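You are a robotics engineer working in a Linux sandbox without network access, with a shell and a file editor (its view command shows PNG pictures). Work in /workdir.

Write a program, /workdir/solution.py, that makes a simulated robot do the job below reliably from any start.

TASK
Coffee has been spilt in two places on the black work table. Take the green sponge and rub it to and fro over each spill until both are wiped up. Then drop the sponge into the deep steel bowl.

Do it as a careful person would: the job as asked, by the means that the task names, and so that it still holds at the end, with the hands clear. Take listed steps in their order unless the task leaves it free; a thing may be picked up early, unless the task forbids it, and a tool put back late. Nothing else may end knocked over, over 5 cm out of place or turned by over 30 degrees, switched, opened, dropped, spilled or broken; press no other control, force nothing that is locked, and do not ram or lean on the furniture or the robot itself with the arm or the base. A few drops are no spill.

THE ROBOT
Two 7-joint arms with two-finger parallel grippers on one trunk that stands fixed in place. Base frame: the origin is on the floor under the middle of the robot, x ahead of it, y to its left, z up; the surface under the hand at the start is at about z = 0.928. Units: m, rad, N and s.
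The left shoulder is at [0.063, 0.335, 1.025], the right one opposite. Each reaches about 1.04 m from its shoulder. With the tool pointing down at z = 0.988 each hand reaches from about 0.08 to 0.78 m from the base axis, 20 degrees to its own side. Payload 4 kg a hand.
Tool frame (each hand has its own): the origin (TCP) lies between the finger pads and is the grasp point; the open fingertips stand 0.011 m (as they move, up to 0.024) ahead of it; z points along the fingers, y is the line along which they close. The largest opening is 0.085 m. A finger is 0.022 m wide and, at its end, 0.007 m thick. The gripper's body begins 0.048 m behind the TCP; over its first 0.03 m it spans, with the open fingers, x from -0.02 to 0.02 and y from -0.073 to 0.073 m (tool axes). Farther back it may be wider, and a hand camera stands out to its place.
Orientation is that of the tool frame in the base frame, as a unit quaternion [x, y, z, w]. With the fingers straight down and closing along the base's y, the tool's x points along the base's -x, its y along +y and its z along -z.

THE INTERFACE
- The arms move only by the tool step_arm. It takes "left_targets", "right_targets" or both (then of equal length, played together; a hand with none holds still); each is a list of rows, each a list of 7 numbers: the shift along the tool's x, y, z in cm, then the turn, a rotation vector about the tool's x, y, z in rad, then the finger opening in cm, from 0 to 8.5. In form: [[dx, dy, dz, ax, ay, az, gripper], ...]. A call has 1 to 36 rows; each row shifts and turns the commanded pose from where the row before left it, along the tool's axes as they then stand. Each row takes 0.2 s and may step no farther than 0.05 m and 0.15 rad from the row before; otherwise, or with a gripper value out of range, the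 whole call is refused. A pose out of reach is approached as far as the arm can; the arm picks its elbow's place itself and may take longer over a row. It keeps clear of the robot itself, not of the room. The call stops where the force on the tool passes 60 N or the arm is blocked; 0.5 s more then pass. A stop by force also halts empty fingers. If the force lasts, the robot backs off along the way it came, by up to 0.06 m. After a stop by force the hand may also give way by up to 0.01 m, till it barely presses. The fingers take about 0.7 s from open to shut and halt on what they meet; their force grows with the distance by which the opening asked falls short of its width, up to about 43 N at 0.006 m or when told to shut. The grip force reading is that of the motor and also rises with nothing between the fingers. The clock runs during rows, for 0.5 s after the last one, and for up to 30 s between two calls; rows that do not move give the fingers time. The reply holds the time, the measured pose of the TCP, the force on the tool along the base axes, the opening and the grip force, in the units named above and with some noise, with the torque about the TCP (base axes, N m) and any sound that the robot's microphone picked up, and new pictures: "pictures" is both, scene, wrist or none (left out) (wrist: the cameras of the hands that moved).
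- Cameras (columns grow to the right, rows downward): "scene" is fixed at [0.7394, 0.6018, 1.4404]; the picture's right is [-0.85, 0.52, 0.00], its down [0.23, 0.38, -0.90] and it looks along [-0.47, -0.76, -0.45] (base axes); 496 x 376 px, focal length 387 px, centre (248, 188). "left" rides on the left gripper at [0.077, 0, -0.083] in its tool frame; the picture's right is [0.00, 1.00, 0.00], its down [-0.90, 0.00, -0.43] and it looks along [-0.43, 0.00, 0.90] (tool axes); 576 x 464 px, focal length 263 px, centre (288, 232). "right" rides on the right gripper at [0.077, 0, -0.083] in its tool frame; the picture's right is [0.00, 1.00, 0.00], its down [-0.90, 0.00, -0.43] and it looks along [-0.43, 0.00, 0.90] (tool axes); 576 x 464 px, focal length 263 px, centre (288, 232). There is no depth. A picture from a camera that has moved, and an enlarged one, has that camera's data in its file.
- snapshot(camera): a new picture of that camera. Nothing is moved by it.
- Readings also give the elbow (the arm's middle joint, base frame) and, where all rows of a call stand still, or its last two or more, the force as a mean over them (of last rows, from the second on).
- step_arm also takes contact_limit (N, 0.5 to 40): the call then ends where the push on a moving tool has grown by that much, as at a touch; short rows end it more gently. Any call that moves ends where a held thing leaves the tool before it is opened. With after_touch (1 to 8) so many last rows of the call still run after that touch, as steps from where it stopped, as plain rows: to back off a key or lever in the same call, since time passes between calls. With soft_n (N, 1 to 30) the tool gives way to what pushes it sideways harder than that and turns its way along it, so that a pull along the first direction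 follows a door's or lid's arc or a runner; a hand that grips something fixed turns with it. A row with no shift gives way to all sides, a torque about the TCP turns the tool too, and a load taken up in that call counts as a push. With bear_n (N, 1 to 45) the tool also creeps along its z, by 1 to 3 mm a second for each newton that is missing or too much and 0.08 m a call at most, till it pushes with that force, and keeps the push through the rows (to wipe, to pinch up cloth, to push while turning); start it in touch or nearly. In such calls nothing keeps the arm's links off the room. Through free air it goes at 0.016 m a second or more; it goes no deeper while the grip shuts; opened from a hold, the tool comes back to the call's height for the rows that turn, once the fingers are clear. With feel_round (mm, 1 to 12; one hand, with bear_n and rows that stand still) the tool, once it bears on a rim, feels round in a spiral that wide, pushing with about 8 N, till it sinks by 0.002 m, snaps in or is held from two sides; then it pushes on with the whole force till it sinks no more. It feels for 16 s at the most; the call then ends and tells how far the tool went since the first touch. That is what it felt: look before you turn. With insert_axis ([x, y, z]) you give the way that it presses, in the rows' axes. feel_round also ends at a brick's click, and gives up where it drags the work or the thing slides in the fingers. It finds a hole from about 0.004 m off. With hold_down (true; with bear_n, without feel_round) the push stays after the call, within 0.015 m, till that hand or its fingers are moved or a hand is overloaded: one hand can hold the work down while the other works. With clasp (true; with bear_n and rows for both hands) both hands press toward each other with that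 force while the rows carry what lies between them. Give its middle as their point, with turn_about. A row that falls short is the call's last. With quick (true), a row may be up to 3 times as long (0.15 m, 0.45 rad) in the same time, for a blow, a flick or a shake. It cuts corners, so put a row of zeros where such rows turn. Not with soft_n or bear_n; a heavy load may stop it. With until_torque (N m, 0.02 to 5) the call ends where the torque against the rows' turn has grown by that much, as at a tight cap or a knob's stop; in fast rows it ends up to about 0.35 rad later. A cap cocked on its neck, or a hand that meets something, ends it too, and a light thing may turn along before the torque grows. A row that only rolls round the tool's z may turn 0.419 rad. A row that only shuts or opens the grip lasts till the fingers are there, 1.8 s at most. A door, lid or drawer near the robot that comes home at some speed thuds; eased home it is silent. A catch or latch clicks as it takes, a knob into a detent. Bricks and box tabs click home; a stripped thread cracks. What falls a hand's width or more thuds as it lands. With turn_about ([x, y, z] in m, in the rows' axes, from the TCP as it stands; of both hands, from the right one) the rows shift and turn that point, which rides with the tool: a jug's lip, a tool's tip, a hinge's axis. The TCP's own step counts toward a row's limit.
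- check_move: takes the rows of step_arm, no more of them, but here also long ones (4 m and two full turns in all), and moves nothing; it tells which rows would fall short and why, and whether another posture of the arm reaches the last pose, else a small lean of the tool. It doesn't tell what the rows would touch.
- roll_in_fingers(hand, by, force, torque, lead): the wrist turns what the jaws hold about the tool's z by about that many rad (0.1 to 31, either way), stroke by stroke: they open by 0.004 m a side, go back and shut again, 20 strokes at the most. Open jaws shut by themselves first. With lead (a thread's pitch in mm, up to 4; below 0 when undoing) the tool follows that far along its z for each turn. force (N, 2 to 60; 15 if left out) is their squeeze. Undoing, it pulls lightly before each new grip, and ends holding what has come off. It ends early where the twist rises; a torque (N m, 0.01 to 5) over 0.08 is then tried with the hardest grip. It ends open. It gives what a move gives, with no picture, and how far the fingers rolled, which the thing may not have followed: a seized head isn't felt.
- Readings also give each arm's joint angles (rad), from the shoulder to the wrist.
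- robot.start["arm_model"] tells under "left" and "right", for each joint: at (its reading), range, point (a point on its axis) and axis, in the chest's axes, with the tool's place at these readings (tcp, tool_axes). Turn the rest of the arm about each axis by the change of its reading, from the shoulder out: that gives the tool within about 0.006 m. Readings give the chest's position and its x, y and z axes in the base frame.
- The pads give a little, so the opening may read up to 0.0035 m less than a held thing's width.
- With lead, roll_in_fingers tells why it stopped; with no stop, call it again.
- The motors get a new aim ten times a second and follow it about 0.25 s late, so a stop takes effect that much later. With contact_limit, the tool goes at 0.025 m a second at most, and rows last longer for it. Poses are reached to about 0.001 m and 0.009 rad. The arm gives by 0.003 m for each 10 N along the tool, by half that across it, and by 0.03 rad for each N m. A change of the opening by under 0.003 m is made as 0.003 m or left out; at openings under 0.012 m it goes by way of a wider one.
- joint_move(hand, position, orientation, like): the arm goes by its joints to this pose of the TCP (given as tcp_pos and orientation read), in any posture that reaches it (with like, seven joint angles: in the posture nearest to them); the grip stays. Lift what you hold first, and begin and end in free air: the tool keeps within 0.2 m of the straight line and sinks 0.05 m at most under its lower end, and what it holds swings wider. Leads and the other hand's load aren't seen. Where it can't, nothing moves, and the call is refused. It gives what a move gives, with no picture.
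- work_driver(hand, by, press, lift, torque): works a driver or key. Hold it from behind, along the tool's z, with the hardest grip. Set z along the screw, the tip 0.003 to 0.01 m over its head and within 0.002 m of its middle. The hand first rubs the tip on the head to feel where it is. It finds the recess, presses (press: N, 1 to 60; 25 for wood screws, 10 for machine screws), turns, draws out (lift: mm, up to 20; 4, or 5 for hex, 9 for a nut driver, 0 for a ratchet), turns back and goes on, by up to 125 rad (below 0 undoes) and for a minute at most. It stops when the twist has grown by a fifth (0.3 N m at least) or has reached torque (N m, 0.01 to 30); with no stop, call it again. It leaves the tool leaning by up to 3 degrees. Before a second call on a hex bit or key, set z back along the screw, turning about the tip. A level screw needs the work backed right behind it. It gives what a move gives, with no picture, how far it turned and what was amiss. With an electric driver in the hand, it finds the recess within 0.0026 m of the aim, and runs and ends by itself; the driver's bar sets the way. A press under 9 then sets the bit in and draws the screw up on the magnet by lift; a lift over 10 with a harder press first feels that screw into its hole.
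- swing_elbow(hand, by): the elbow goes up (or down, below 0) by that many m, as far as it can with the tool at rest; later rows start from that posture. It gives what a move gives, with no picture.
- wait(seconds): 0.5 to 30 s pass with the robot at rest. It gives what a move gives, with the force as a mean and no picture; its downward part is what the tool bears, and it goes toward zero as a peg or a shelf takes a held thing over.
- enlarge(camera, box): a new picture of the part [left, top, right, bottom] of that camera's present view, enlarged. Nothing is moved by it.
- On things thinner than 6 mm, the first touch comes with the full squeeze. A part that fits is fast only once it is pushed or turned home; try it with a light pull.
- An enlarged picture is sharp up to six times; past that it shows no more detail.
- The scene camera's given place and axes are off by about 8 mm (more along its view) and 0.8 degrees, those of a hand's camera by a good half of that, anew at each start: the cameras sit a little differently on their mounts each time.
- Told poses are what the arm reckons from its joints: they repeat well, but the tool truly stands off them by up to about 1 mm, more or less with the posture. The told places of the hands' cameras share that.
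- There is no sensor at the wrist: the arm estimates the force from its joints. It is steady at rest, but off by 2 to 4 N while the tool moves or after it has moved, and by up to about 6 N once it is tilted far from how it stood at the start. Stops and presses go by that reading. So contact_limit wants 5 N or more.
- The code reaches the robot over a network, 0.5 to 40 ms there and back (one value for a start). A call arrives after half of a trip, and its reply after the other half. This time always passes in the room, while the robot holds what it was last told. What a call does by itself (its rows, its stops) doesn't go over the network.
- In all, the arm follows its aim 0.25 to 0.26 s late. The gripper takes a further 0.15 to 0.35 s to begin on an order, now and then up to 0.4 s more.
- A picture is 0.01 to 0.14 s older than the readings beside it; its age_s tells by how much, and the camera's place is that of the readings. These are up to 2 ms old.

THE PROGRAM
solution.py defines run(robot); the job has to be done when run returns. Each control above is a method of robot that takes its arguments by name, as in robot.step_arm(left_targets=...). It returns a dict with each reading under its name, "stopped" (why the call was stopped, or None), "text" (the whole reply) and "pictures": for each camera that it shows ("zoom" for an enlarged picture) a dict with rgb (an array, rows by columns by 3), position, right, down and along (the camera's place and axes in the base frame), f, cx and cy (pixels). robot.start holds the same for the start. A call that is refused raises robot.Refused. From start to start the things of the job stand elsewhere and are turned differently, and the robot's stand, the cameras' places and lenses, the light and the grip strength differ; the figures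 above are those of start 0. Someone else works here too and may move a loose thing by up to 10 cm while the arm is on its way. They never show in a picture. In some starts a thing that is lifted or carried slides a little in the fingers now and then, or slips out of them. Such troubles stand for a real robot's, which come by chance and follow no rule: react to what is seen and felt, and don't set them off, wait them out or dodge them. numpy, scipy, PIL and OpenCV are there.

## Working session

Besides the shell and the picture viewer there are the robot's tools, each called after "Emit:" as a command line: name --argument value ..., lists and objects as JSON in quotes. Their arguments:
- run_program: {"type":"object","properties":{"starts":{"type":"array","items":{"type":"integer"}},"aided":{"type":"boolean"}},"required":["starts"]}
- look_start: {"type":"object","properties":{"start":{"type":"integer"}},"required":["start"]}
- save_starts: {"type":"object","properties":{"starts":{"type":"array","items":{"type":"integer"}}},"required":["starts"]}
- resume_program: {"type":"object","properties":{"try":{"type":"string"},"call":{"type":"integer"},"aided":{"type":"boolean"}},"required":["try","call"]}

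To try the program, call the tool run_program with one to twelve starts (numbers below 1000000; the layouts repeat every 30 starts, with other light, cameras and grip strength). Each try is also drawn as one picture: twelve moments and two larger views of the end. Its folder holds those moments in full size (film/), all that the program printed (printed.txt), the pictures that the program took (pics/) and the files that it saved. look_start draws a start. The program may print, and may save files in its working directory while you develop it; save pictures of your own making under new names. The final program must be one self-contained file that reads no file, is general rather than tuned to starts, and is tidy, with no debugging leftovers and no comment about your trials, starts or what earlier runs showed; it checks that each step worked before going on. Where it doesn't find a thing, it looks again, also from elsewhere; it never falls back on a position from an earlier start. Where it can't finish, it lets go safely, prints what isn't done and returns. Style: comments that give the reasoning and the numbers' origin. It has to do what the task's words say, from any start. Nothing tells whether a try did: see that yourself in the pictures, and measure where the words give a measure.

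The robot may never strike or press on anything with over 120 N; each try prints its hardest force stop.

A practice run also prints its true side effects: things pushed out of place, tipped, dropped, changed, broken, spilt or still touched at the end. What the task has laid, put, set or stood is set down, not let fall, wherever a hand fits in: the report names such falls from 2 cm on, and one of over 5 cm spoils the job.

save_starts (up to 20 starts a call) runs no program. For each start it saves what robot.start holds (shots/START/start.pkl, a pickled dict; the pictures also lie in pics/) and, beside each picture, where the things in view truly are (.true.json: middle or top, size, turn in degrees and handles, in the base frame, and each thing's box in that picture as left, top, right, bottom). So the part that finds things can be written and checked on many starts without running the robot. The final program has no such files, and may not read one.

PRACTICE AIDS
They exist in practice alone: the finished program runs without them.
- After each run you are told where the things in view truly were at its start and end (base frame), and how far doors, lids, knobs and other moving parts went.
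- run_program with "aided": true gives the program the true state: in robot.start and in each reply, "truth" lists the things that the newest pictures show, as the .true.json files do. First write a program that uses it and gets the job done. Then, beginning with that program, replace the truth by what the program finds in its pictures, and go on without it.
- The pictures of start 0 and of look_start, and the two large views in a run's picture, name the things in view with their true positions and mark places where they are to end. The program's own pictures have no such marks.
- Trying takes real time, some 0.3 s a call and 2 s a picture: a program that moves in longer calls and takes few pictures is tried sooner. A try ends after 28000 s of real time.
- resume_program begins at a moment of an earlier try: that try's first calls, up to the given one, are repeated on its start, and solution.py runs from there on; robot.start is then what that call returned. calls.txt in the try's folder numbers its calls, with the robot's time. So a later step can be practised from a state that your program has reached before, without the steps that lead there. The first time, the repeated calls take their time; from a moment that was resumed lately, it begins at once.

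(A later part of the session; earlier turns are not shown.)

Emit:
run_program --starts '[34,16]'

```text
start 34: the program ran to its end; ended at 246 s after 118 calls; force stops 0; side effects: none; picture: runs/012_start34/film.png
truly, at the start (base frame, m): green sponge middle [0.62, 0.25, 0.943]; deep steel bowl middle [0.437, -0.226, 0.978], turned 52.0 degrees; brass pestle middle [0.625, -0.065, 0.998], turned -90.0 degrees; brass mortar middle [0.69, -0.16, 0.964], turned -90.0 degrees; sour cherry middle [0.643, -0.299, 0.942], turned -90.0 degrees
truly, at the end (base frame, m): green sponge middle [0.441, -0.229, 0.963]; deep steel bowl middle [0.437, -0.226, 0.978], turned 52.0 degrees
truly, parts that move: cherry stoner plunger slides from 0 (shut) to 22 (open) mm: -0 at the start, -0 to -0 on the way, -0 at the end; front noodle roll turns from 0 (shut) to 360 (open) degrees: 0 at the start, 0 to 0 on the way, 0 at the end; back noodle roll turns from 0 (shut) to 360 (open) degrees: 0 at the start, 0 to 0 on the way, 0 at the end; noodle roller crank turns from 0 (shut) to 360 (open) degrees: 0 at the start, 0 to 0 on the way, 0 at the end; butter churn crank turns from 0 (shut) to 360 (open) degrees: 0 at the start, 0 to 0 on the way, 0 at the end; churn dasher turns from 0 (shut) to 360 (open) degrees: 0 at the start, 0 to 0 on the way, 0 at the end
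Both spills are wiped up and the sponge is in the bowl.

start 16: the program ran to its end; ended at 247 s after 119 calls; force stops 0; side effects: none; picture: runs/012_start16/film.png
truly, at the start (base frame, m): green sponge middle [0.62, 0.15, 0.943]; deep steel bowl middle [0.46, -0.215, 0.978], turned -16.0 degrees; brass pestle middle [0.625, -0.165, 0.998], turned -90.0 degrees; cream jug middle [0.672, 0.021, 0.978], turned 110.0 degrees; brass mortar middle [0.69, -0.26, 0.964], turned -90.0 degrees
truly, at the end (base frame, m): green sponge middle [0.462, -0.212, 0.963]; deep steel bowl middle [0.46, -0.215, 0.978], turned -16.0 degrees; sour cherry middle [0.643, -0.422, 0.942], turned -90.0 degrees; sour cherry middle [0.643, -0.399, 0.942], turned -90.0 degrees
truly, parts that move: cherry stoner plunger slides from 0 (shut) to 22 (open) mm: -0 at the start, -0 to -0 on the way, -0 at the end; front noodle roll turns from 0 (shut) to 360 (open) degrees: 0 at the start, 0 to 0 on the way, 0 at the end; back noodle roll turns from 0 (shut) to 360 (open) degrees: 0 at the start, 0 to 0 on the way, 0 at the end; noodle roller crank turns from 0 (shut) to 360 (open) degrees: 0 at the start, 0 to 0 on the way, 0 at the end; butter churn crank turns from 0 (shut) to 360 (open) degrees: 0 at the start, 0 to 0 on the way, 0 at the end; churn dasher turns from 0 (shut) to 360 (open) degrees: 0 at the start, 0 to 0 on the way, 0 at the end
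Both spills are wiped up and the sponge is in the bowl.
```

```bash
cd /workdir && python3 dev/summ.py 012; grep -hE "^(INSPECT|DRY|rub cpu)" runs/012_*/log.txt | paste -sd' ' | sed 's/rub cpu/\nrub cpu/g'
```

```text
16 | drops/tint 0.0/1 0.0/3 | iou 0.91 | bowl .79 .79 .91 .89 | yaw [69, 70, 99] z 0.976 F 5 | drop z 1.024 lean 6 | looks 6  
      true gap/seen gap/crowding: drop 15/20/1.0 else 40/40/0.0 pick 16/16/0.8 rub 16/14/1.5
34 | drops/tint 0.0/0 0.0/-0 | iou 0.90 | bowl .82 .81 .91 .87 | yaw [100] z 0.976 F 5 | drop z 1.020 lean 6 | looks 5  
      true gap/seen gap/crowding: drop 11/19/1.4 else 40/40/0.0 pick 16/18/0.6 rub 20/18/1.3

rub cpu 0.9 INSPECT drops 0.0 cm2 tint 0.0012 DRY 117.1 0.0002 DRY 126.8 0.0004 DRY 136.4 0.0003 DRY 146.0 0.0004 
rub cpu 1.3 INSPECT drops 0.0 cm2 tint 0.0026 DRY 195.1 -0.0024 DRY 204.7 -0.0025 DRY 214.3 -0.0025 DRY 223.9 -0.0024 
rub cpu 0.8 INSPECT drops 0.0 cm2 tint 0.0005 DRY 121.3 0.0003 DRY 130.8 0.0004 DRY 140.4 0.0001 DRY 150.0 0.0003 
rub cpu 1.1 INSPECT drops 0.0 cm2 tint -0.0002 DRY 193.8 -0.0003 DRY 203.3 -0.0027 DRY 212.9 -0.0026 DRY 222.5 -0.0028
```

```bash
cd /workdir && ls && wc -l src/* && cat src/a_head.py src/b_vision.py
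```

```text
build.sh
dev
pics
runs
shots
solution.py
src
start0
  120 src/a_head.py
  257 src/b_vision.py
  142 src/c_moving.py
  330 src/d_job.py
  849 total
"""Wipe two coffee spills off the table with the sponge, then drop the sponge into the bowl.

Everything is found with the hand cameras: they are closer and better aligned than the scene
camera. Lengths are in m and angles in rad, in the base frame unless said otherwise.
"""
import contextlib
import functools
import itertools
from collections import namedtuple

import cv2
import numpy as np
from scipy.optimize import least_squares
from scipy.spatial import cKDTree
from scipy.spatial.transform import Rotation

TABLE = 0.928                    # height of the work surface, from the task's description
SPONGE = (0.087, 0.058, 0.030)   # length, width and thickness of the sponge
BOWL_RADIUS, BOWL_HEIGHT = 0.085, 0.101
OPEN = 0.085                     # the fingers' largest opening
CAMERA = (0.077, 0.0, -0.083)    # a hand's camera in its tool frame
HANDS = ("left", "right")
OTHER = {"left": "right", "right": "left"}
SIDE = {"left": 1, "right": -1}  # the sign of y on that hand's side
UP = np.array([0.0, 0.0, 1.0])


# ---------------------------------------------------------------- shapes

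def heading(angle):
    """Level unit vector at that angle from the base's x."""
    return np.array([np.cos(angle), np.sin(angle), 0.0])


def bearing(vector):
    return np.arctan2(vector[1], vector[0])


def wrap(angle, period=2 * np.pi):
    return (angle + period / 2) % period - period / 2


def at_height(point, z):
    return np.array([point[0], point[1], z])


def corners(box):
    """The eight corners of a box given as its spans along x, y and z."""
    return np.array(list(itertools.product(*box)))


def hand_boxes(opening):
    """The hand as boxes in the tool frame, from the gripper's data and its outline."""
    half = opening / 2
    tip = 0.024 - 0.013 * (opening / OPEN) ** 2.5      # the tips advance as the fingers shut
    boxes = [((-0.020, 0.020), (-0.073, 0.073), (-0.090, -0.048)),   # palm and outer links
             ((-0.042, 0.042), (-0.042, 0.042), (-0.310, -0.085)),   # body and wrist
             ((0.040, 0.100), (-0.015, 0.015), (-0.120, -0.073)),    # hand camera
             ((-0.062, -0.035), (-0.018, 0.018), (-0.116, -0.074)),  # housing opposite to it
             ((0.040, 0.085), (-0.045, 0.045), (-0.170, -0.135))]    # the wrist's own housing
    for side in (-1, 1):
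        boxes.append(((-0.011, 0.011), (side * half, side * (half + 0.012)), (-0.030, tip)))
        boxes.append(((-0.020, 0.020), (side * (half - 0.010), side * (half + 0.031)),
                      (-0.050, tip - 0.036)))                        # the finger's knuckle
    return boxes


def tool_pose(readings, hand):
    return (np.array(readings[hand + "_tcp_pos"]),
            Rotation.from_quat(readings[hand + "_orientation"]).as_matrix())


class Grid:
    """A level raster: rows run along the base's x and columns along its y."""

    def __init__(self, low, high, cell):
        self.low, self.cell = np.array(low[:2], float), cell
        axes = [np.arange(a, b, cell) for a, b in zip(low[:2], high[:2])]
        self.xy = np.stack(np.meshgrid(*axes, indexing="ij"), -1).astype(np.float32)
        self.shape = self.xy.shape[:2]

    def disc(self, radius):
        size = 2 * int(round(radius / self.cell)) + 1
        return cv2.getStructuringElement(cv2.MORPH_ELLIPSE, (size, size))

    def grow(self, mask, by):
        return cv2.dilate(mask.astype(np.uint8), self.disc(by)) > 0

    def shrink(self, mask, by):
        return cv2.erode(mask.astype(np.uint8), self.disc(by)) > 0

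    def read(self, image, points):
        """The raster's values at these points; its border stands for all that lies outside."""
        index = np.rint((points[..., :2] - self.low) / self.cell).astype(int)
        index = np.clip(index, 0, np.array(self.shape) - 1)
        return image[index[..., 0], index[..., 1]]


# All that either arm can reach in front of the robot.
WORKSPACE = ((0.16, -0.76), (0.92, 0.76))
FINE = Grid(*WORKSPACE, 0.002)
COARSE = Grid(*WORKSPACE, 0.005)


def blobs(mask, least):
    """The connected parts of a mask that have at least so many cells."""
    count, labels, stats, _ = cv2.connectedComponentsWithStats(mask.astype(np.uint8))
    return [labels == i for i in range(1, count) if stats[i, cv2.CC_STAT_AREA] >= least]


def overlap(a, b):
    """What two masks share, as a part of what they cover together."""
    return np.count_nonzero(a & b) / max(np.count_nonzero(a | b), 1)


def middle_of(mask):
    """The middle of a patch of the table that is given as a mask on the fine grid."""
    return at_height(FINE.xy[mask].mean(0), TABLE)


# ---------------------------------------------------------------- seeing

class View:
    """A hand camera's picture, with the pixels that the robot's hands hide masked out."""

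    def __init__(self, picture, readings):
        self.place = np.array(picture["position"], float)
        self.axes = np.array([picture["right"], picture["down"], picture["along"]], float)
        self.f = picture["f"]
        self.centre = np.array([picture["cx"], picture["cy"]]) - 0.5
        self.rgb = cv2.GaussianBlur(picture["rgb"].astype(np.float32), (0, 0), 0.7)
        hidden = np.zeros(self.rgb.shape[:2], np.uint8)
        for hand in HANDS:
            tcp, axes = tool_pose(readings, hand)
            for box in hand_boxes(readings[hand + "_grip_width"]):
                pixels, depth = self.project(tcp + corners(box) @ axes.T)
                if depth.min() > 0.01:
                    cv2.fillConvexPoly(hidden, cv2.convexHull(pixels.astype(np.int32)), 1)
        # A camera sits some 4 mm off its told place: 8 px at the fingers' distance.
        self.clear = cv2.dilate(hidden, np.ones((17, 17), np.uint8)) == 0
        self.grey = self._balance()

    def patches(self):
        return coffee_patches(self)

    def _balance(self):
        """Take out the colour cast: the black table is neutral. Returns its brightness."""
        image, seen = self.on_plane(self.rgb, Grid(*WORKSPACE, 0.008), TABLE)
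        sample = image[seen] + 1
        sample = sample[np.ptp(sample, axis=1) < 0.3 * sample.max(1)]
        if len(sample) < 50:
            return 60.0
        level = sample.mean(1)
        darker = level <= np.percentile(level, 60)     # leaves out floor, glare and crockery
        self.rgb /= np.median(sample[darker] / level[darker, None], axis=0)
        return float(np.median(level[darker]))

    def project(self, points):
        local = (points - self.place) @ self.axes.T
        depth = local[..., 2]
        return self.centre + self.f * local[..., :2] / np.maximum(depth, 1e-3)[..., None], depth

    def hit(self, pixel, z):
        """Where the ray through a pixel meets the level plane at z."""
        ray = np.append((pixel - self.centre) / self.f, 1) @ self.axes
        return self.place + ray * (z - self.place[2]) / min(ray[2], -1e-3)

    def on_plane(self, image, grid, z):
        """The image as seen from above if all of it lay at height z, and which cells it shows."""
        points = np.dstack([grid.xy, np.full(grid.shape, z, np.float32)])
        pixels = self.project(points)[0].astype(np.float32)
        seen = cv2.remap(self.clear.astype(np.uint8), pixels, None, cv2.INTER_NEAREST) > 0
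        return cv2.remap(image, pixels, None, cv2.INTER_LINEAR,
                         borderMode=cv2.BORDER_REPLICATE), seen

    def open_cells(self, grid, z):
        """The cells of a level plane that neither a hand nor the sponge hides, with a margin."""
        sponge, seen = self.on_plane(self.green().astype(np.float32), grid, z)
        return grid.shrink(seen & (sponge < 0.5), 0.006)

    def green(self):
        """The sponge's colour. Teal has more blue, and its mirror image in steel has no red."""
        r, g, b = np.moveaxis(self.rgb, -1, 0)
        mask = (g > 1.22 * r + 4) & (g > 1.15 * b + 4) & (r > 0.33 * g) & (g > 0.6 * self.grey)
        return cv2.morphologyEx(mask.astype(np.uint8), cv2.MORPH_OPEN, np.ones((3, 3))) > 0

    def brown(self):
        """Red over blue as a share of the brightness: 0 on the table, 0.1 to 0.3 on coffee."""
        rgb = cv2.GaussianBlur(self.rgb, (0, 0), 1.0)
        return (rgb[..., 0] - rgb[..., 2]) / (rgb.sum(-1) + 15)


# size is (longer level edge, shorter level edge, height); yaw is that of the longer edge.
Sponge = namedtuple("Sponge", "centre yaw size misfit whole")
RESTING = (SPONGE, (SPONGE[0], SPONGE[2], SPONGE[1]), (SPONGE[1], SPONGE[2], SPONGE[0]))
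ROUND = np.array([heading(a)[:2] for a in np.arange(32) * np.pi / 16])


def fit_sponge(view, blob, sizes):
    """The box of one of these sizes, resting on the table, whose outline matches the blob best.

    Outlines are compared by how far they extend in each direction. Where the blob runs into a
    hand or the picture's edge, the box may extend farther.
    """
    # Blur spreads the colour outward; the true edge is where half of it is left.
    strength = view.rgb[..., 1] - view.rgb[..., ::2].mean(-1)
    blob = blob & (strength > 0.5 * cv2.dilate(strength, np.ones((7, 7), np.uint8)))
    pixels = np.argwhere(blob)[:, ::-1].astype(float)
    along = pixels @ ROUND.T
    extent = along.max(0) + 0.5
    cut = cv2.dilate(np.pad(~view.clear, 1, constant_values=True).astype(np.uint8),
                     np.ones((5, 5), np.uint8))[1:-1, 1:-1] > 0
    ends = pixels[along.argmax(0)].astype(int)
    open_ended = cut[ends[:, 1], ends[:, 0]]
    best = None
    for size in sizes:
        box = corners([(-s / 2, s / 2) for s in size])
        guess = view.hit(pixels.mean(0), TABLE + size[2] / 2)
        scale = (guess - view.place) @ view.axes[2] / view.f

        def errors(pose):
            axes = np.array([heading(pose[2]), heading(pose[2] + np.pi / 2), UP])
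            outline = view.project(at_height(pose, guess[2]) + box @ axes)[0]
            error = ((outline @ ROUND.T).max(0) - extent) * scale
            return np.where(open_ended & (error > 0), 0.05 * error, error)

        for yaw in (0, np.pi / 3, 2 * np.pi / 3):
            fit = least_squares(errors, [*guess[:2], yaw], x_scale=[0.01, 0.01, 0.3], max_nfev=25)
            # Lying flat is by far the likeliest, so another face has to fit clearly better.
            misfit = np.sqrt(np.mean(fit.fun ** 2)) + (0 if size == SPONGE else 0.001)
            if best is None or misfit < best.misfit:
                best = Sponge(at_height(fit.x, guess[2]), fit.x[2], size, misfit,
                              open_ended.mean() < 0.2)
    return best


def find_sponge(view, sizes=RESTING):
    """The sponge as it lies on the table, or None."""
    found = []
    for blob in blobs(view.green(), 120):
        middle = view.hit(np.argwhere(blob).mean(0)[::-1], TABLE + SPONGE[2] / 2)
        area = blob.sum() * ((middle - view.place) @ view.axes[2] / view.f) ** 2
        inside = np.all(middle[:2] > WORKSPACE[0]) and np.all(middle[:2] < WORKSPACE[1])
        if inside and 0.0008 < area < 0.015:           # its faces have 17 to 50 square cm
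            found.append(fit_sponge(view, blob, sizes))
    found = [sponge for sponge in found if sponge.misfit < 0.012]
    return min(found, key=lambda s: s.misfit + 0.004 * (not s.whole), default=None)


def coffee_patches(view):
    """Patches that look like a puddle of coffee, as masks on the fine grid."""
    brown, seen = view.on_plane(view.brown(), FINE, TABLE)
    colour = view.on_plane(view.rgb, FINE, TABLE)[0]
    stained = FINE.grow(FINE.shrink(seen & (brown > 0.05), 0.004), 0.004)
    patches = []
    for blob in blobs(stained, 0.001 / FINE.cell ** 2):      # 10 square cm is more than drops
        rim = FINE.grow(blob, 0.020) & ~FINE.grow(blob, 0.008)
        r, g, b = np.median(colour[blob], axis=0)
        hull = cv2.contourArea(cv2.convexHull(FINE.xy[blob])) / FINE.cell ** 2
        if (np.mean(seen[rim] & (np.abs(brown[rim]) < 0.035)) > 0.75   # bare table lies round it
                and 0.52 * (r - b) < r - g < 0.8 * (r - b)   # redder than brass, less than fruit
                and g < 0.82 * np.median(colour[rim][:, 1])  # wet stone is darker; wood is lighter
                and blob.sum() > 0.75 * hull):               # a liquid draws itself together
            patches.append(blob)
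    return patches


def find_spills(views):
    """The puddles as masks on the fine grid, those seen most often first.

    A puddle lies in the table's plane, so views from different places agree on where it is. They
    disagree on anything that stands up from the table.
    """
    patches = [(view.place, patch) for view in views for patch in view.patches]
    groups = [[(place, patch) for place, patch in patches if overlap(patch, seed) > 0.6]
              for _, seed in patches]
    spills = []
    for group in sorted(groups, key=len, reverse=True):
        places, masks = zip(*group)
        spill = np.any(masks, axis=0)
        if np.ptp(places, axis=0).max() > 0.08 and not any((spill & s).any() for s in spills):
            spills.append(spill)
    return spills


TINT = 0.004


def find_traces(view, spill):
    """What is left of a spill: drops as a mask on the fine grid, and the tint of its film."""
    brown, seen = view.on_plane(view.brown(), FINE, TABLE)[0], view.open_cells(FINE, TABLE)
    near = FINE.grow(spill, 0.03) & seen
    around = near & ~FINE.grow(spill, 0.012)
    brown = brown - np.median(brown[around])
    drops = near & (brown > 0.06)
    return drops, float(np.median(brown[spill & seen]))


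def find_bowl(view):
    """The middle of the bowl's rim and how sure that is (0 to 1), or None.

    Seen from above at the rim's height, the rim is a circle of known size with a sharp edge all
    along it. Each direction round a candidate votes with the edge that runs the right way there;
    edges across it vote against, which keeps marble veins and clutter from adding up.
    """
    z = TABLE + BOWL_HEIGHT
    shade = np.log(view.rgb.mean(-1) + 0.25 * view.grey)
    shade, seen = view.on_plane(shade, FINE, z)[0], view.open_cells(FINE, z)
    dx, dy = (cv2.Sobel(shade, cv2.CV_32F, *order) / 8 for order in ((0, 1), (1, 0)))
    # The structure tensor gives the two flanks of the thin bright rim the same sign.
    xx, yy, xy = (cv2.GaussianBlur(t, (0, 0), 0.9) for t in (dx * dx, dy * dy, dx * dy))
    norm = seen / (xx + yy + 0.04 ** 2)
    u, v = np.mgrid[-48:49, -48:49] * FINE.cell
    angle = 2 * np.arctan2(v, u)

    def round_rim(image, kernel):
        return cv2.filter2D(image.astype(np.float32), -1, kernel.astype(np.float32),
                            borderType=cv2.BORDER_CONSTANT)

    scores = []
    # The rim's inner edge counts too, and an error in the camera's height scales it by up to 4 %.
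    for radius in BOWL_RADIUS * np.array([0.925, 0.955, 0.985, 1.015]):
        ring = np.exp(-0.5 * ((np.hypot(u, v) - radius) / 0.0015) ** 2)
        ring /= ring.sum()
        votes = (round_rim((xx - yy) * norm, ring * np.cos(angle))
                 + round_rim(2 * xy * norm, ring * np.sin(angle)))
        # Up to a third of the rim may be hidden without loss.
        scores.append(votes / np.maximum(round_rim(seen, ring), 0.67))
    score = np.max(scores, axis=0)
    best = np.unravel_index(score.argmax(), score.shape)
    return (at_height(FINE.xy[best], z), float(score[best])) if score[best] > 0.55 else None


def sponge_in_bowl(view, bowl):
    """Whether the sponge is seen, from above, through the bowl's mouth and nowhere round it."""
    green = view.on_plane(view.green().astype(np.float32), FINE, bowl[2])[0] > 0.5
    radius = np.linalg.norm(FINE.xy[green] - bowl[:2], axis=1)
    inside = np.sum(radius < BOWL_RADIUS) * FINE.cell ** 2
    astride = np.sum((radius >= BOWL_RADIUS) & (radius < BOWL_RADIUS + 0.03)) * FINE.cell ** 2
    return bool(inside > 0.0006 and astride < 0.1 * inside)


def find_raised(views):
    """Points on whatever stands up from the table, by stereo between three close views.

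    The second view is a step further along x than the first, and the third a step along y. Laid
    out on the table's plane, all agree on the table itself, while a thing at height h, seen from
    height H, shifts back by h / (H - h) of the step. Glare and the floor shift the other way.
    """
    grid = Grid((0.0, -0.9), (1.25, 0.9), FINE.cell)   # a tall thing's image lies far behind it
    first = views[0]
    above = first.place[2] - TABLE
    # On a log scale the veins of the dark stone count as much as the edges of a white jug.
    images = [view.on_plane(70 * np.log(view.rgb / view.grey + 0.4) + 70, grid, TABLE)[0]
              .clip(0, 255).astype(np.uint8) for view in views]
    matcher = cv2.StereoSGBM_create(minDisparity=-24, numDisparities=64, blockSize=3, P1=100,
                                    P2=600, disp12MaxDiff=1, preFilterCap=31, uniquenessRatio=10,
                                    mode=cv2.STEREO_SGBM_MODE_HH)
    seen, heights = first.open_cells(grid, TABLE), []
    for axis in (0, 1):
        pair = (np.swapaxes(images[i], axis, 1).copy() for i in (0, axis + 1))
        shift = np.swapaxes(matcher.compute(*pair), axis, 1) / 16 * grid.cell
        # What shift the table itself shows comes from the errors in the camera's pose.
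        on_table = shift[seen & (np.abs(shift) < 0.004)]
        shift = (shift - (np.median(on_table) if on_table.size else 0)).clip(0)
        step = (views[axis + 1].place - first.place)[axis]
        heights.append(above * shift / (shift + step))
    height = np.mean(heights, axis=0)
    # One pixel of shift is some 15 mm of height, so nothing under twice that is believed.
    good = seen & (height > 0.03) & (np.ptp(heights, axis=0) < 0.02)
    # Chance matches are specks; a real surface gives a patch of like heights.
    millimetres = np.where(good, 1000 * height, 0).astype(np.int16)
    cv2.filterSpeckles(millimetres, 0, 60, 8)
    good = millimetres > 0
    feet = np.column_stack([grid.xy[good], np.full(good.sum(), TABLE)])
    return feet + (first.place - feet) * (height[good] / above)[:, None]
```

```bash
cd /workdir && cat src/c_moving.py
```

```text
# ---------------------------------------------------------------- moving

class Setback(Exception):
    """A step has not worked; the text says which."""


# A pose is [x, y, z, yaw, lean x, lean y]: the fingers point down with the camera's side toward
# yaw, and the hand is then tipped by the level rotation vector lean.

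def pose_axes(pose):
    upright = np.column_stack([heading(pose[3]), heading(pose[3] - np.pi / 2), -UP])
    return Rotation.from_rotvec([*pose[4:], 0]).as_matrix() @ upright


def shoulder(hand):
    return np.array([0.063, 0.335 * SIDE[hand], 1.025])


def outward(hand, place):
    return bearing(place[:3] - shoulder(hand))


def reach_for(hand, place, yaw, degrees=0):
    """The pose at a place, leaning away from the shoulder by so many degrees or as it has to."""
    upper_arm, forearm, wrist = 0.42, 0.314, 0.31      # lengths from the robot's arm model
    out = heading(outward(hand, place))
    for lean in np.radians(np.arange(degrees, 66)):
        arm = place - wrist * (np.sin(lean) * out - np.cos(lean) * UP) - shoulder(hand)
        span = np.linalg.norm(arm)
        if span < upper_arm + forearm - 0.02:          # short of a straight elbow
            cosine = (span ** 2 + forearm ** 2 - upper_arm ** 2) / (2 * span * forearm)
            slope = np.arcsin(arm[2] / span) - np.arccos(min(cosine, 1))
            if np.pi / 2 + slope - lean < 1.82:        # the wrist bends by 2.04 at most
                break
    return np.array([*place, yaw, *(lean * np.cross(out, UP))[:2]])


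class Arms:
    """Moves one hand at a time and makes sure that it arrives."""

    def __init__(self, robot):
        self.robot, self.readings = robot, robot.start
        self.opening = dict.fromkeys(HANDS, OPEN)

    def pose(self, hand):
        place, axes = tool_pose(self.readings, hand)
        lean = Rotation.align_vectors([axes[:, 2]], [-UP])[0]
        return np.array([*place, bearing(lean.inv().apply(axes[:, 0])), *lean.as_rotvec()[:2]])

    def twist(self, hand, pose):
        """The last joint's angle at a pose: it turns the hand against the swing of the arm."""
        now = self.pose(hand)
        turn = pose[3] - now[3] - wrap(outward(hand, pose) - outward(hand, now))
        return self.readings[hand + "_joint angles"][6] - SIDE[hand] * turn

    def route(self, hand, stops, step=0.04):
        """Poses a row apart, from where the hand is along straight lines through the stops."""
        poses = [self.pose(hand)]
        for stop in stops:
            # The last joint goes round less than once, so the long way may be the only one.
            twist, goal = self.twist(hand, stop), stop.copy()
            goal[3] += SIDE[hand] * (twist - wrap(twist))
            change = goal - poses[-1]
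            turn = abs(change[3]) + np.linalg.norm(change[4:])
            count = int(max(np.linalg.norm(change[:3]) / step, turn / 0.14)) + 1
            poses.extend(np.linspace(poses[-1], goal, count + 1)[1:])
        return poses

    def move(self, hand, stops, step=0.04, **options):
        poses = self.route(hand, stops, step)
        for first in range(0, len(poses) - 1, 36):     # a call takes 36 rows
            part = poses[first:first + 37]
            rows = []
            for a, b in zip(part, part[1:]):
                turn = Rotation.from_matrix(pose_axes(a).T @ pose_axes(b)).as_rotvec()
                rows.append([*(100 * (b - a)[:3] @ pose_axes(a)), *turn])
            self._play(hand, rows, **options)
            if self.readings["stopped"]:
                raise Setback(f"the {hand} hand was stopped: {self.readings['stopped']}")
            # A pose out of reach ends the call without being called a stop.
            miss = self.pose(hand) - part[-1]
            if np.linalg.norm(miss[:3]) > 0.01 or abs(wrap(miss[3])) > 0.1:
                raise Setback(f"the {hand} hand fell short of its goal")

    def raise_elbow(self, hand):
        """Turning the hand far swings the elbow aside, which uses up the wrist's bend."""
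        if abs(self.readings[hand + "_joint angles"][4]) > 0.3:
            with contextlib.suppress(self.robot.Refused):
                self.readings = self.robot.swing_elbow(hand=hand, by=0.2)

    def grip(self, hand, opening):
        self.opening[hand] = opening
        self._play(hand, [[0] * 6])

    def _play(self, hand, rows, **options):
        rows = [[float(value) for value in (*row, 100 * self.opening[hand])] for row in rows]
        try:
            self.readings = self.robot.step_arm(**{hand + "_targets": rows}, pictures="none",
                                                **options)
        except self.robot.Refused as refusal:
            raise Setback(f"a move was refused: {refusal}") from None

    def look(self, hand):
        # A picture is a little older than its camera's place, so the arm has to be at rest.
        self.readings = self.robot.wait(seconds=0.5)
        return View(self.robot.snapshot(camera=hand)["pictures"][hand], self.readings)

    def squeezes(self, hand):
        """Foam pushes back with 3 to 4 N; empty fingers that are not shut read next to nothing."""
        return self.readings[hand + "_grasp_force"] > 1.0


class Clutter:
    """What stands on the table, as points that the hand has to keep away from."""

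    FAR = 0.04         # a gap that is ample for the errors of the cameras

    def __init__(self, raised, bowl):
        tops = [raised]
        if bowl is not None:
            # Stereo fails on polished steel, so the bowl goes in by its known shape.
            radius = np.linalg.norm(COARSE.xy - bowl[:2], axis=-1) / BOWL_RADIUS
            inside = radius <= 1
            tops.append(np.column_stack([COARSE.xy[inside],
                                         TABLE + BOWL_HEIGHT * radius[inside] ** 3]))
        tops = np.unique(np.round(np.vstack(tops) / COARSE.cell), axis=0) * COARSE.cell
        # Whatever was seen is taken to reach down to the table.
        points = np.vstack([tops - depth * UP for depth in np.arange(0, 0.2, 0.01)])
        self.tree = cKDTree(points[points[:, 2] > TABLE])

    def gaps(self, poses, boxes):
        """For each pose, how far points spread through these boxes are from the nearest thing."""
        body = np.array([point for box in boxes for point in itertools.product(
            *(np.linspace(a, b, int(abs(b - a) / 0.02) + 2) for a, b in box))])
        points = np.array([pose[:3] + body @ pose_axes(pose).T for pose in poses])
        return np.minimum(self.tree.query(points, distance_upper_bound=self.FAR)[0], self.FAR)

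    def crowding(self, poses, boxes):
        """0 with ample room all the way; each point that would touch something adds 1."""
        return ((1 - self.gaps(poses, boxes) / self.FAR) ** 3).sum(1).max()
```

```bash
cd /workdir && cat src/d_job.py; cat build.sh; cat dev/harness.py; ls dev
```

```text
# ---------------------------------------------------------------- the job

# Where each hand looks from: x, y toward its own side, and degrees of lean. The first pair shows
# the near and the far half of what the arms reach; the others serve while something is missing.
LOOKOUTS = (((0.46, 0.13, 0), (0.56, 0.18, 25)),
            ((0.36, 0.27, 0), (0.58, 0.06, 0)),
            ((0.46, 0.42, 0), (0.58, 0.32, 0)))
HIGH = TABLE + 0.26        # about the height at which the hands start: above all on the table
ROUNDS = 4                 # rounds of rubbing on one spill before it is given up
ATTEMPTS = 6               # fresh starts after a setback

# place and yaw are the hand's as it took the sponge; outline is the sponge in its camera.
Hold = namedtuple("Hold", "hand place yaw size outline")


def resting_pose(hand, x, y, z, degrees=0):
    """A pose with the camera toward the robot, looking out, and the wrist turned as at the start."""
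    place = np.array([x, y * SIDE[hand], z])
    return reach_for(hand, place, outward(hand, place) + np.pi + 0.55 * SIDE[hand], degrees)


def vantage(hand, target, yaw):
    """The pose 0.19 m above a target from which the camera sees it whole, past a held sponge."""
    place = target + 0.19 * UP
    for _ in range(8):             # moving changes the lean, and with it where the camera looks
        pose = reach_for(hand, place, yaw)
        axes = pose_axes(pose)
        camera = place + axes @ CAMERA
        place = place + 0.4 * (target - camera - axes[:, 2] * (target - camera)[2] / axes[2, 2])
    return pose


def strokes(spill, size, yaw, side, margin):
    """The level places that the sponge's middle passes as it rubs a spill to and fro.

    The sponge goes broadside on and starts beside the coffee, so that it wipes and doesn't dab.
    Its edges hardly press, so they pass the spill's by the margin, and at the turns by 1 cm more.
    """
    along, across = heading(yaw), side * heading(yaw + np.pi / 2)
    u, v = FINE.xy[spill] @ along[:2], FINE.xy[spill] @ across[:2]
    middle = (u.min() + u.max()) / 2
    spread = max(np.ptp(u) / 2 + margin - size[0] / 2, 0.01)
    count = int(np.ceil(spread / (size[0] / 2)))       # lanes overlap by half a sponge at least
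    beyond = margin + 0.01 - size[1] / 2
    near, far = v.min() - beyond, v.max() + beyond
    way = [(middle, v.min() - size[1] / 2 - 0.005)]
    # Once over takes up the liquid, and once more the film that this leaves.
    for lane in 2 * sorted(np.linspace(-spread, spread, 2 * count + 1), key=abs):
        way += [(middle + lane, end) for end in (near, far, near, far, near)]
    return [a * along + b * across for a, b in way + way[:1]]


class Job:
    """The steps of the job and what is known so far."""

    def __init__(self, robot):
        self.arms = Arms(robot)
        self.views = [View(robot.start["pictures"][hand], robot.start) for hand in HANDS]
        self.spills = []               # all that were found
        self.waiting = []              # those still to be rubbed
        self.wiped = 0                 # how many were seen to be clean afterwards
        self.dropped = False
        self.hold = None
        self.bowl = None
        self.raised = np.empty((0, 3))
        self.clutter = Clutter(self.raised, None)

    def work(self):
        """Do whatever is left to do, beginning with empty hands."""
        sponge = self.survey()
        if self.spills and not self.waiting and self.bowl is not None:
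            # The sponge may have fallen into the bowl as it was carried there.
            self.dropped = sponge_in_bowl(self.watch_bowl(self.free_hand([self.bowl])), self.bowl)
            if self.dropped:
                return
        if sponge is None:
            raise Setback("the sponge is nowhere to be seen")
        self.pick(sponge)
        while self.waiting:
            self.wiped += self.clean(self.waiting[0])
            self.waiting.pop(0)
        self.drop()

    # ------------------------------------------------------------ getting about

    def body(self, hand):
        """The hand, and the sponge if it holds that, as boxes in the tool frame."""
        boxes = hand_boxes(self.arms.opening[hand])
        if self.hold and self.hold.hand == hand:
            length, width, height = self.hold.size
            bottom = self.hold.place[2] - TABLE
            boxes.append(((-length / 2, length / 2), (-width / 2, width / 2),
                          (bottom - height, bottom)))
        return boxes

    def awkwardness(self, hand, poses):
        """The cost of working at these poses: things close by, or the last joint near its end."""
        twist = max(abs(wrap(self.arms.twist(hand, pose))) for pose in poses)
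        return self.clutter.crowding(poses, self.body(hand)) + 100 * max(twist - 2.7, 0)

    def travel(self, hand, goal):
        """Up, across at the lowest height that clears everything on the way, and down."""
        here = self.arms.pose(hand)
        lowest = max(here[2], goal[2], TABLE + 0.07)
        for z in [*np.arange(lowest, HIGH, 0.02), max(lowest, HIGH)]:
            up, across = (reach_for(hand, at_height(end, z), end[3]) for end in (here, goal))
            way = self.arms.route(hand, [up, across])[len(self.arms.route(hand, [up])) - 1:]
            if self.clutter.gaps(way, self.body(hand)).min() > 0.025:
                break
        self.arms.move(hand, [up, across, goal])
        self.arms.raise_elbow(hand)

    def park(self, hand):
        """Out to its own side, where it is out of the other arm's way and still sees the table."""
        goal = resting_pose(hand, 0.31, 0.42, HIGH + 0.05)
        if np.linalg.norm(self.arms.pose(hand)[:3] - goal[:3]) > 0.02:
            self.travel(hand, goal)

    def free_hand(self, places):
        """The hand that reaches all these places more easily; the other one makes room for it."""
        hand, other = sorted(HANDS, key=lambda name: max(
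            np.linalg.norm((place - shoulder(name))[:2]) for place in places))
        self.park(other)
        return hand

    # ------------------------------------------------------------ looking

    def scan(self, hand, x, y, degrees):
        """Three views for stereo; 4 cm apart they still look alike enough to be matched."""
        pose = resting_pose(hand, x, y, HIGH, degrees)
        self.travel(hand, pose)
        views = [self.arms.look(hand)]
        for step in 0.04 * np.eye(2, 6):
            self.arms.move(hand, [pose + step])
            views.append(self.arms.look(hand))
        return views

    def survey(self):
        """Find the spills, the bowl and all that is in the way. Returns the sponge, or None."""
        views, self.views = self.views, []             # the start's pictures soon go out of date
        raised, sponges, bowls = [], [], []
        for lookouts in LOOKOUTS:
            for hand, (x, y, degrees) in itertools.product(("right", "left"), lookouts):
                self.park(OTHER[hand])
                triple = self.scan(hand, x, y, degrees)
                views += triple
                raised.append(find_raised(triple))
                sponges += filter(None, [find_sponge(triple[0])])
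                bowls += filter(None, map(find_bowl, triple))
            for spill in find_spills(views):
                if len(self.spills) < 2 and not any((spill & known).any() for known in self.spills):
                    self.spills.append(spill)
                    self.waiting.append(spill)
            if sponges and bowls and len(self.spills) == 2:
                break
        self.raised, self.bowl = np.vstack(raised), None
        if bowls:
            self.bowl = max(bowls, key=lambda bowl: bowl[1])[0]
            apart = np.linalg.norm((self.raised - self.bowl)[:, :2], axis=1)
            self.raised = self.raised[apart > BOWL_RADIUS + 0.025]
        self.clutter = Clutter(self.raised, self.bowl)
        return min(sponges, key=lambda sponge: (not sponge.whole, sponge.misfit), default=None)

    def spot_bowl(self, view):
        """Note where the bowl stands now, if this view shows it."""
        found = find_bowl(view)
        # It may have been moved by 10 cm; anything round that is farther off is another thing.
        if not found or self.bowl is not None and np.linalg.norm(found[0] - self.bowl) > 0.15:
            return False
        self.bowl = found[0]
        self.clutter = Clutter(self.raised, self.bowl)
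        return True

    def watch_bowl(self, hand):
        """A view into the bowl from right above it, wherever it has been put in the meantime."""
        for _ in range(4):
            expected = self.bowl
            if expected is not None:
                self.travel(hand, vantage(hand, expected, outward(hand, expected)))
                view = self.arms.look(hand)
                if self.spot_bowl(view):
                    if np.linalg.norm(self.bowl - expected) < 0.025:
                        return view
                    continue
            if not self.spot_bowl(self.arms.look(OTHER[hand])):
                break
        raise Setback("the bowl is not where it was expected")

    def check_hold(self, view):
        """Rubbing alone changes the sponge's outline by a tenth; a slide of 1 cm, by a quarter."""
        if not self.arms.squeezes(self.hold.hand):
            raise Setback("the sponge is not in the fingers")
        if overlap(view.green(), self.hold.outline) < 0.78:
            raise Setback("the sponge has slid in the fingers")

    # ------------------------------------------------------------ handling

    def pick(self, sponge):
        """Come down on the sponge in three steps, and from the top again whenever it has moved."""
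        hand = self.free_hand([sponge.centre, *map(middle_of, self.waiting)])
        self.arms.grip(hand, OPEN)
        hovers = steps = (0.13, 0.05, 0.0)
        for _ in range(10):
            # The shut fingertips end 8 mm above the table, and the palm stays off the sponge.
            place = at_height(sponge.centre, TABLE + max(0.029, sponge.size[2] - 0.04))
            if steps is hovers:
                yaw = min((sponge.yaw, sponge.yaw + np.pi), key=lambda yaw: self.awkwardness(
                    hand, [reach_for(hand, place, yaw)]))
                self.travel(hand, reach_for(hand, place + steps[0] * UP, yaw))
            else:
                yaw += wrap(sponge.yaw - yaw, np.pi)
                self.arms.move(hand, [reach_for(hand, place + steps[0] * UP, yaw)], contact_limit=8)
            # Which face it rests on is told from above; close up, the fingers hide too much.
            sizes = RESTING if steps is hovers else [sponge.size]
            expected, sponge = sponge, find_sponge(self.arms.look(hand), sizes)
            if sponge is None:
                raise Setback("the sponge is not where it was")
            # The open fingers leave 13 mm on either side of it.
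            still = (np.linalg.norm(sponge.centre - expected.centre) < 0.01
                     and abs(wrap(sponge.yaw - expected.yaw, np.pi)) < 0.15)
            steps = steps[1:] if still else hovers
            if not steps:
                break
        else:
            raise Setback("the sponge could not be lined up with the fingers")
        # Squeezed foam holds less coffee, so it is pinched by no more than a sixth.
        self.arms.grip(hand, 0.845 * sponge.size[1])
        self.hold = Hold(hand, place, yaw, sponge.size, self.arms.look(hand).green())
        self.arms.move(hand, [reach_for(hand, place + 0.04 * UP, yaw)])
        self.check_hold(self.arms.look(hand))
        self.waiting.sort(key=lambda spill: np.linalg.norm(middle_of(spill) - place))

    def rub(self, spill):
        """One round over a spill, with the hand turned so that it has room."""
        hand = self.hold.hand
        z = self.hold.place[2] - 0.0015        # this much squash presses with some 3 N
        plans = []
        for turn, side, margin in itertools.product(np.radians(np.arange(-180, 180, 30)), (1, -1),
                                                    (0.022, 0.012)):
            yaw = self.arms.pose(hand)[3] + turn
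            way = [reach_for(hand, at_height(place, z), yaw)
                   for place in strokes(spill, self.hold.size, yaw, side, margin)]
            # With equal room: turn little, rub wide, and start on the side toward the robot.
            cost = (self.awkwardness(hand, np.unique(way, axis=0))
                    + 2 * abs(turn) - 150 * margin + way[0][0])
            plans.append((cost, way))
        way = min(plans, key=lambda plan: plan[0])[1]
        self.travel(hand, way[0] + [0, 0, 0.02, 0, 0, 0])
        self.arms.move(hand, way[:1], contact_limit=12)
        self.arms.move(hand, way[1:], step=0.02)       # 0.1 m/s, so that nothing is flung about

    def inspect(self, spill):
        """The drops that are left on and round a spill, and how strongly it is still tinted."""
        hand = self.hold.hand
        self.travel(hand, vantage(hand, middle_of(spill), self.arms.pose(hand)[3]))
        view = self.arms.look(hand)
        self.check_hold(view)
        return find_traces(view, spill)

    def clean(self, spill):
        """Rub a spill until it is seen to be gone. Returns whether it is."""
        area = spill
        for _ in range(ROUNDS):
            self.spot_bowl(self.arms.look(OTHER[self.hold.hand]))
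            self.rub(area)
            drops, tint = self.inspect(spill)
            if not drops.any() and tint < TINT:
                return True
            area = spill | FINE.grow(drops, 0.01)
        return False

    def drop(self):
        """Let the sponge go from as low in the bowl as the hand has room, and see that it is in."""
        hand = self.hold.hand
        self.check_hold(self.watch_bowl(hand))
        # With the camera on the far side, leaning lifts it away from the rim.
        yaw = outward(hand, self.bowl)
        boxes = self.body(hand) + hand_boxes(self.hold.size[1] + 0.012)
        for height in np.arange(-0.02, 0.08, 0.005):
            low = reach_for(hand, self.bowl + height * UP, yaw)
            if self.clutter.gaps([low], boxes).min() > 0.018:      # twice the bowl's error
                break
        above = reach_for(hand, low[:3] + 0.07 * UP, yaw)
        self.arms.move(hand, [above])
        self.arms.move(hand, [low], contact_limit=6)
        self.arms.grip(hand, self.hold.size[1] + 0.012)
        self.hold = None
        self.arms.move(hand, [above])
        self.arms.grip(hand, OPEN)
        self.dropped = sponge_in_bowl(self.watch_bowl(hand), self.bowl)
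        if not self.dropped:
            raise Setback("the sponge is not in the bowl")

    def withdraw(self):
        """Set the sponge down where it came from if it is still held, and take both hands away."""
        if self.hold:
            hand, place, yaw = self.hold[:3]
            with contextlib.suppress(Setback):
                if self.arms.squeezes(hand):
                    self.travel(hand, reach_for(hand, place + 0.04 * UP, yaw))
            with contextlib.suppress(Setback):
                if self.arms.squeezes(hand):
                    here = self.arms.pose(hand)
                    self.arms.move(hand, [reach_for(hand, at_height(here, place[2]), here[3])],
                                   contact_limit=8)
            self.hold = None
        for hand in HANDS:
            with contextlib.suppress(Setback):
                self.arms.grip(hand, OPEN)
                self.park(hand)


def run(robot):
    job = Job(robot)
    for _ in range(ATTEMPTS):
        try:
            job.work()
            break
        except Setback as setback:
            print(f"Setback: {setback}.")
        finally:
            job.withdraw()
    if job.wiped < 2:
        print(f"Not done: {len(job.spills)} of the two spills found, {job.wiped} seen to be wiped up.")
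    if not job.dropped:
        print("Not done: the sponge is not in the bowl.")
    if job.wiped == 2 and job.dropped:
        print("Both spills are wiped up and the sponge is in the bowl.")
#!/bin/bash
# build.sh            -> final file ; build.sh dev [extra.py ...] -> with harness
cd /workdir
cat src/a_head.py src/b_vision.py src/c_moving.py src/d_job.py > dev/lib.py
if [ "$1" = dev ]; then shift; cat dev/lib.py dev/harness.py "$@" > solution.py; else cp dev/lib.py solution.py; fi
python3 -c "import ast;ast.parse(open('solution.py').read())" && wc -l solution.py


# ================= dev harness (never part of the final file)
import pickle, time, traceback
LOG = open('log.txt', 'w')
def log(*a): print(*a, file=LOG, flush=True)
np.set_printoptions(precision=4, suppress=True, linewidth=200)
STAGE = ['start']; COUNT = [0]; JOB = []
def _stage(name):
    inner = getattr(Job, name)
    def outer(self, *a, **k):
        STAGE.append(name); t = time.process_time(); JOB[:] = [self]
        try:
            r = inner(self, *a, **k)
            if name == 'inspect': log('INSPECT drops %.1f cm2 tint %.4f' % (r[0].sum() * .04, r[1]))
            if name == 'survey':
                log('SURVEY', r and (r.centre, r.yaw), 'bowl', self.bowl, [middle_of(s)[:2] for s in self.spills])
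                pickle.dump((self.raised, self.bowl, self.spills), open('survey%03d.pk' % COUNT[0], 'wb'))
            if name == 'spot_bowl': log('BOWL', find_bowl(a[0]))
            return r
        except Setback as e:
            log('SETBACK in', name, e); raise
        finally:
            STAGE.pop()
            if name in ('survey', 'rub', 'pick', 'drop'): log(name, 'cpu %.1f' % (time.process_time() - t))
    setattr(Job, name, outer)
for _n in 'survey pick rub inspect clean drop withdraw watch_bowl spot_bowl'.split(): _stage(_n)
_check = Job.check_hold
def _check_hold(self, view):
    log('HOLD iou %.3f' % overlap(view.green(), self.hold.outline)); _check(self, view)
Job.check_hold = _check_hold
_play = Arms._play
def _logged_play(self, hand, rows, **o):
    _play(self, hand, rows, **o); r = self.readings
    ex = [t for t in r['text'].split('\n') if not t.startswith(('left_', 'right_', 'clock', 'chest', 'left joints allow', 'right joints allow'))]
    log(STAGE[-1], r['clock'], hand[0], len(rows), self.pose(hand), 'F', r[hand + '_ft_force'], 'w', r[hand + '_grip_width'], r[hand + '_grasp_force'], 'q', r[hand + '_joint angles'][2:], r['stopped'] or '', ex or '')
Arms._play = _logged_play
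def _look(self, hand):
    self.readings = self.robot.wait(seconds=0.5)
    p = self.robot.snapshot(camera=hand)['pictures'][hand]; COUNT[0] += 1
    pickle.dump((p, {k: v for k, v in self.readings.items() if k != 'pictures'}), open(f'p{COUNT[0]:03d}_{STAGE[-1]}_{hand}.pkl', 'wb'))
    return View(p, self.readings)
Arms.look = _look

TRACE = []
_move = Arms.move
def _traced_move(self, hand, stops, step=0.04, **o):
    job = JOB[0] if JOB else None
    if job:
        poses = self.route(hand, stops, step); boxes = job.body(hand)
        TRACE.append((STAGE[-1], hand, poses, boxes, job.clutter.gaps(poses, boxes).min(), job.clutter.crowding(poses, boxes)))
        pickle.dump(TRACE, open('trace.pk', 'wb'))
    _move(self, hand, stops, step, **o)
Arms.move = _traced_move
_raise = Arms.raise_elbow
def _logged_raise(self, hand):
    a = self.readings; p = self.pose(hand); _raise(self, hand); b = self.readings
    if a is not b: log('ELBOW', round(b['clock'] - a['clock'], 1), a[hand + '_joint angles'][2:], b[hand + '_joint angles'][2:], self.pose(hand) - p, b['stopped'])
Arms.raise_elbow = _logged_raise
b_vision_sweep.py
base.py
e1.py
e2.py
e3.py
e4.py
e5.py
evalb.py
evalp.py
evals.py
evalv.py
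grip.py
harness.py
insp.py
lib.py
m_left_a.png
m_right_a.png
m_scene_a.png
m_scene_b.png
montage.py
mp.py
o.png
ortho.py
oview.py
patches.npy
stats.py
summ.py
t1.py
t2.py
t3.py
t4.py
t5.py
vm.py
x_dry.py
x_rounds.py
```

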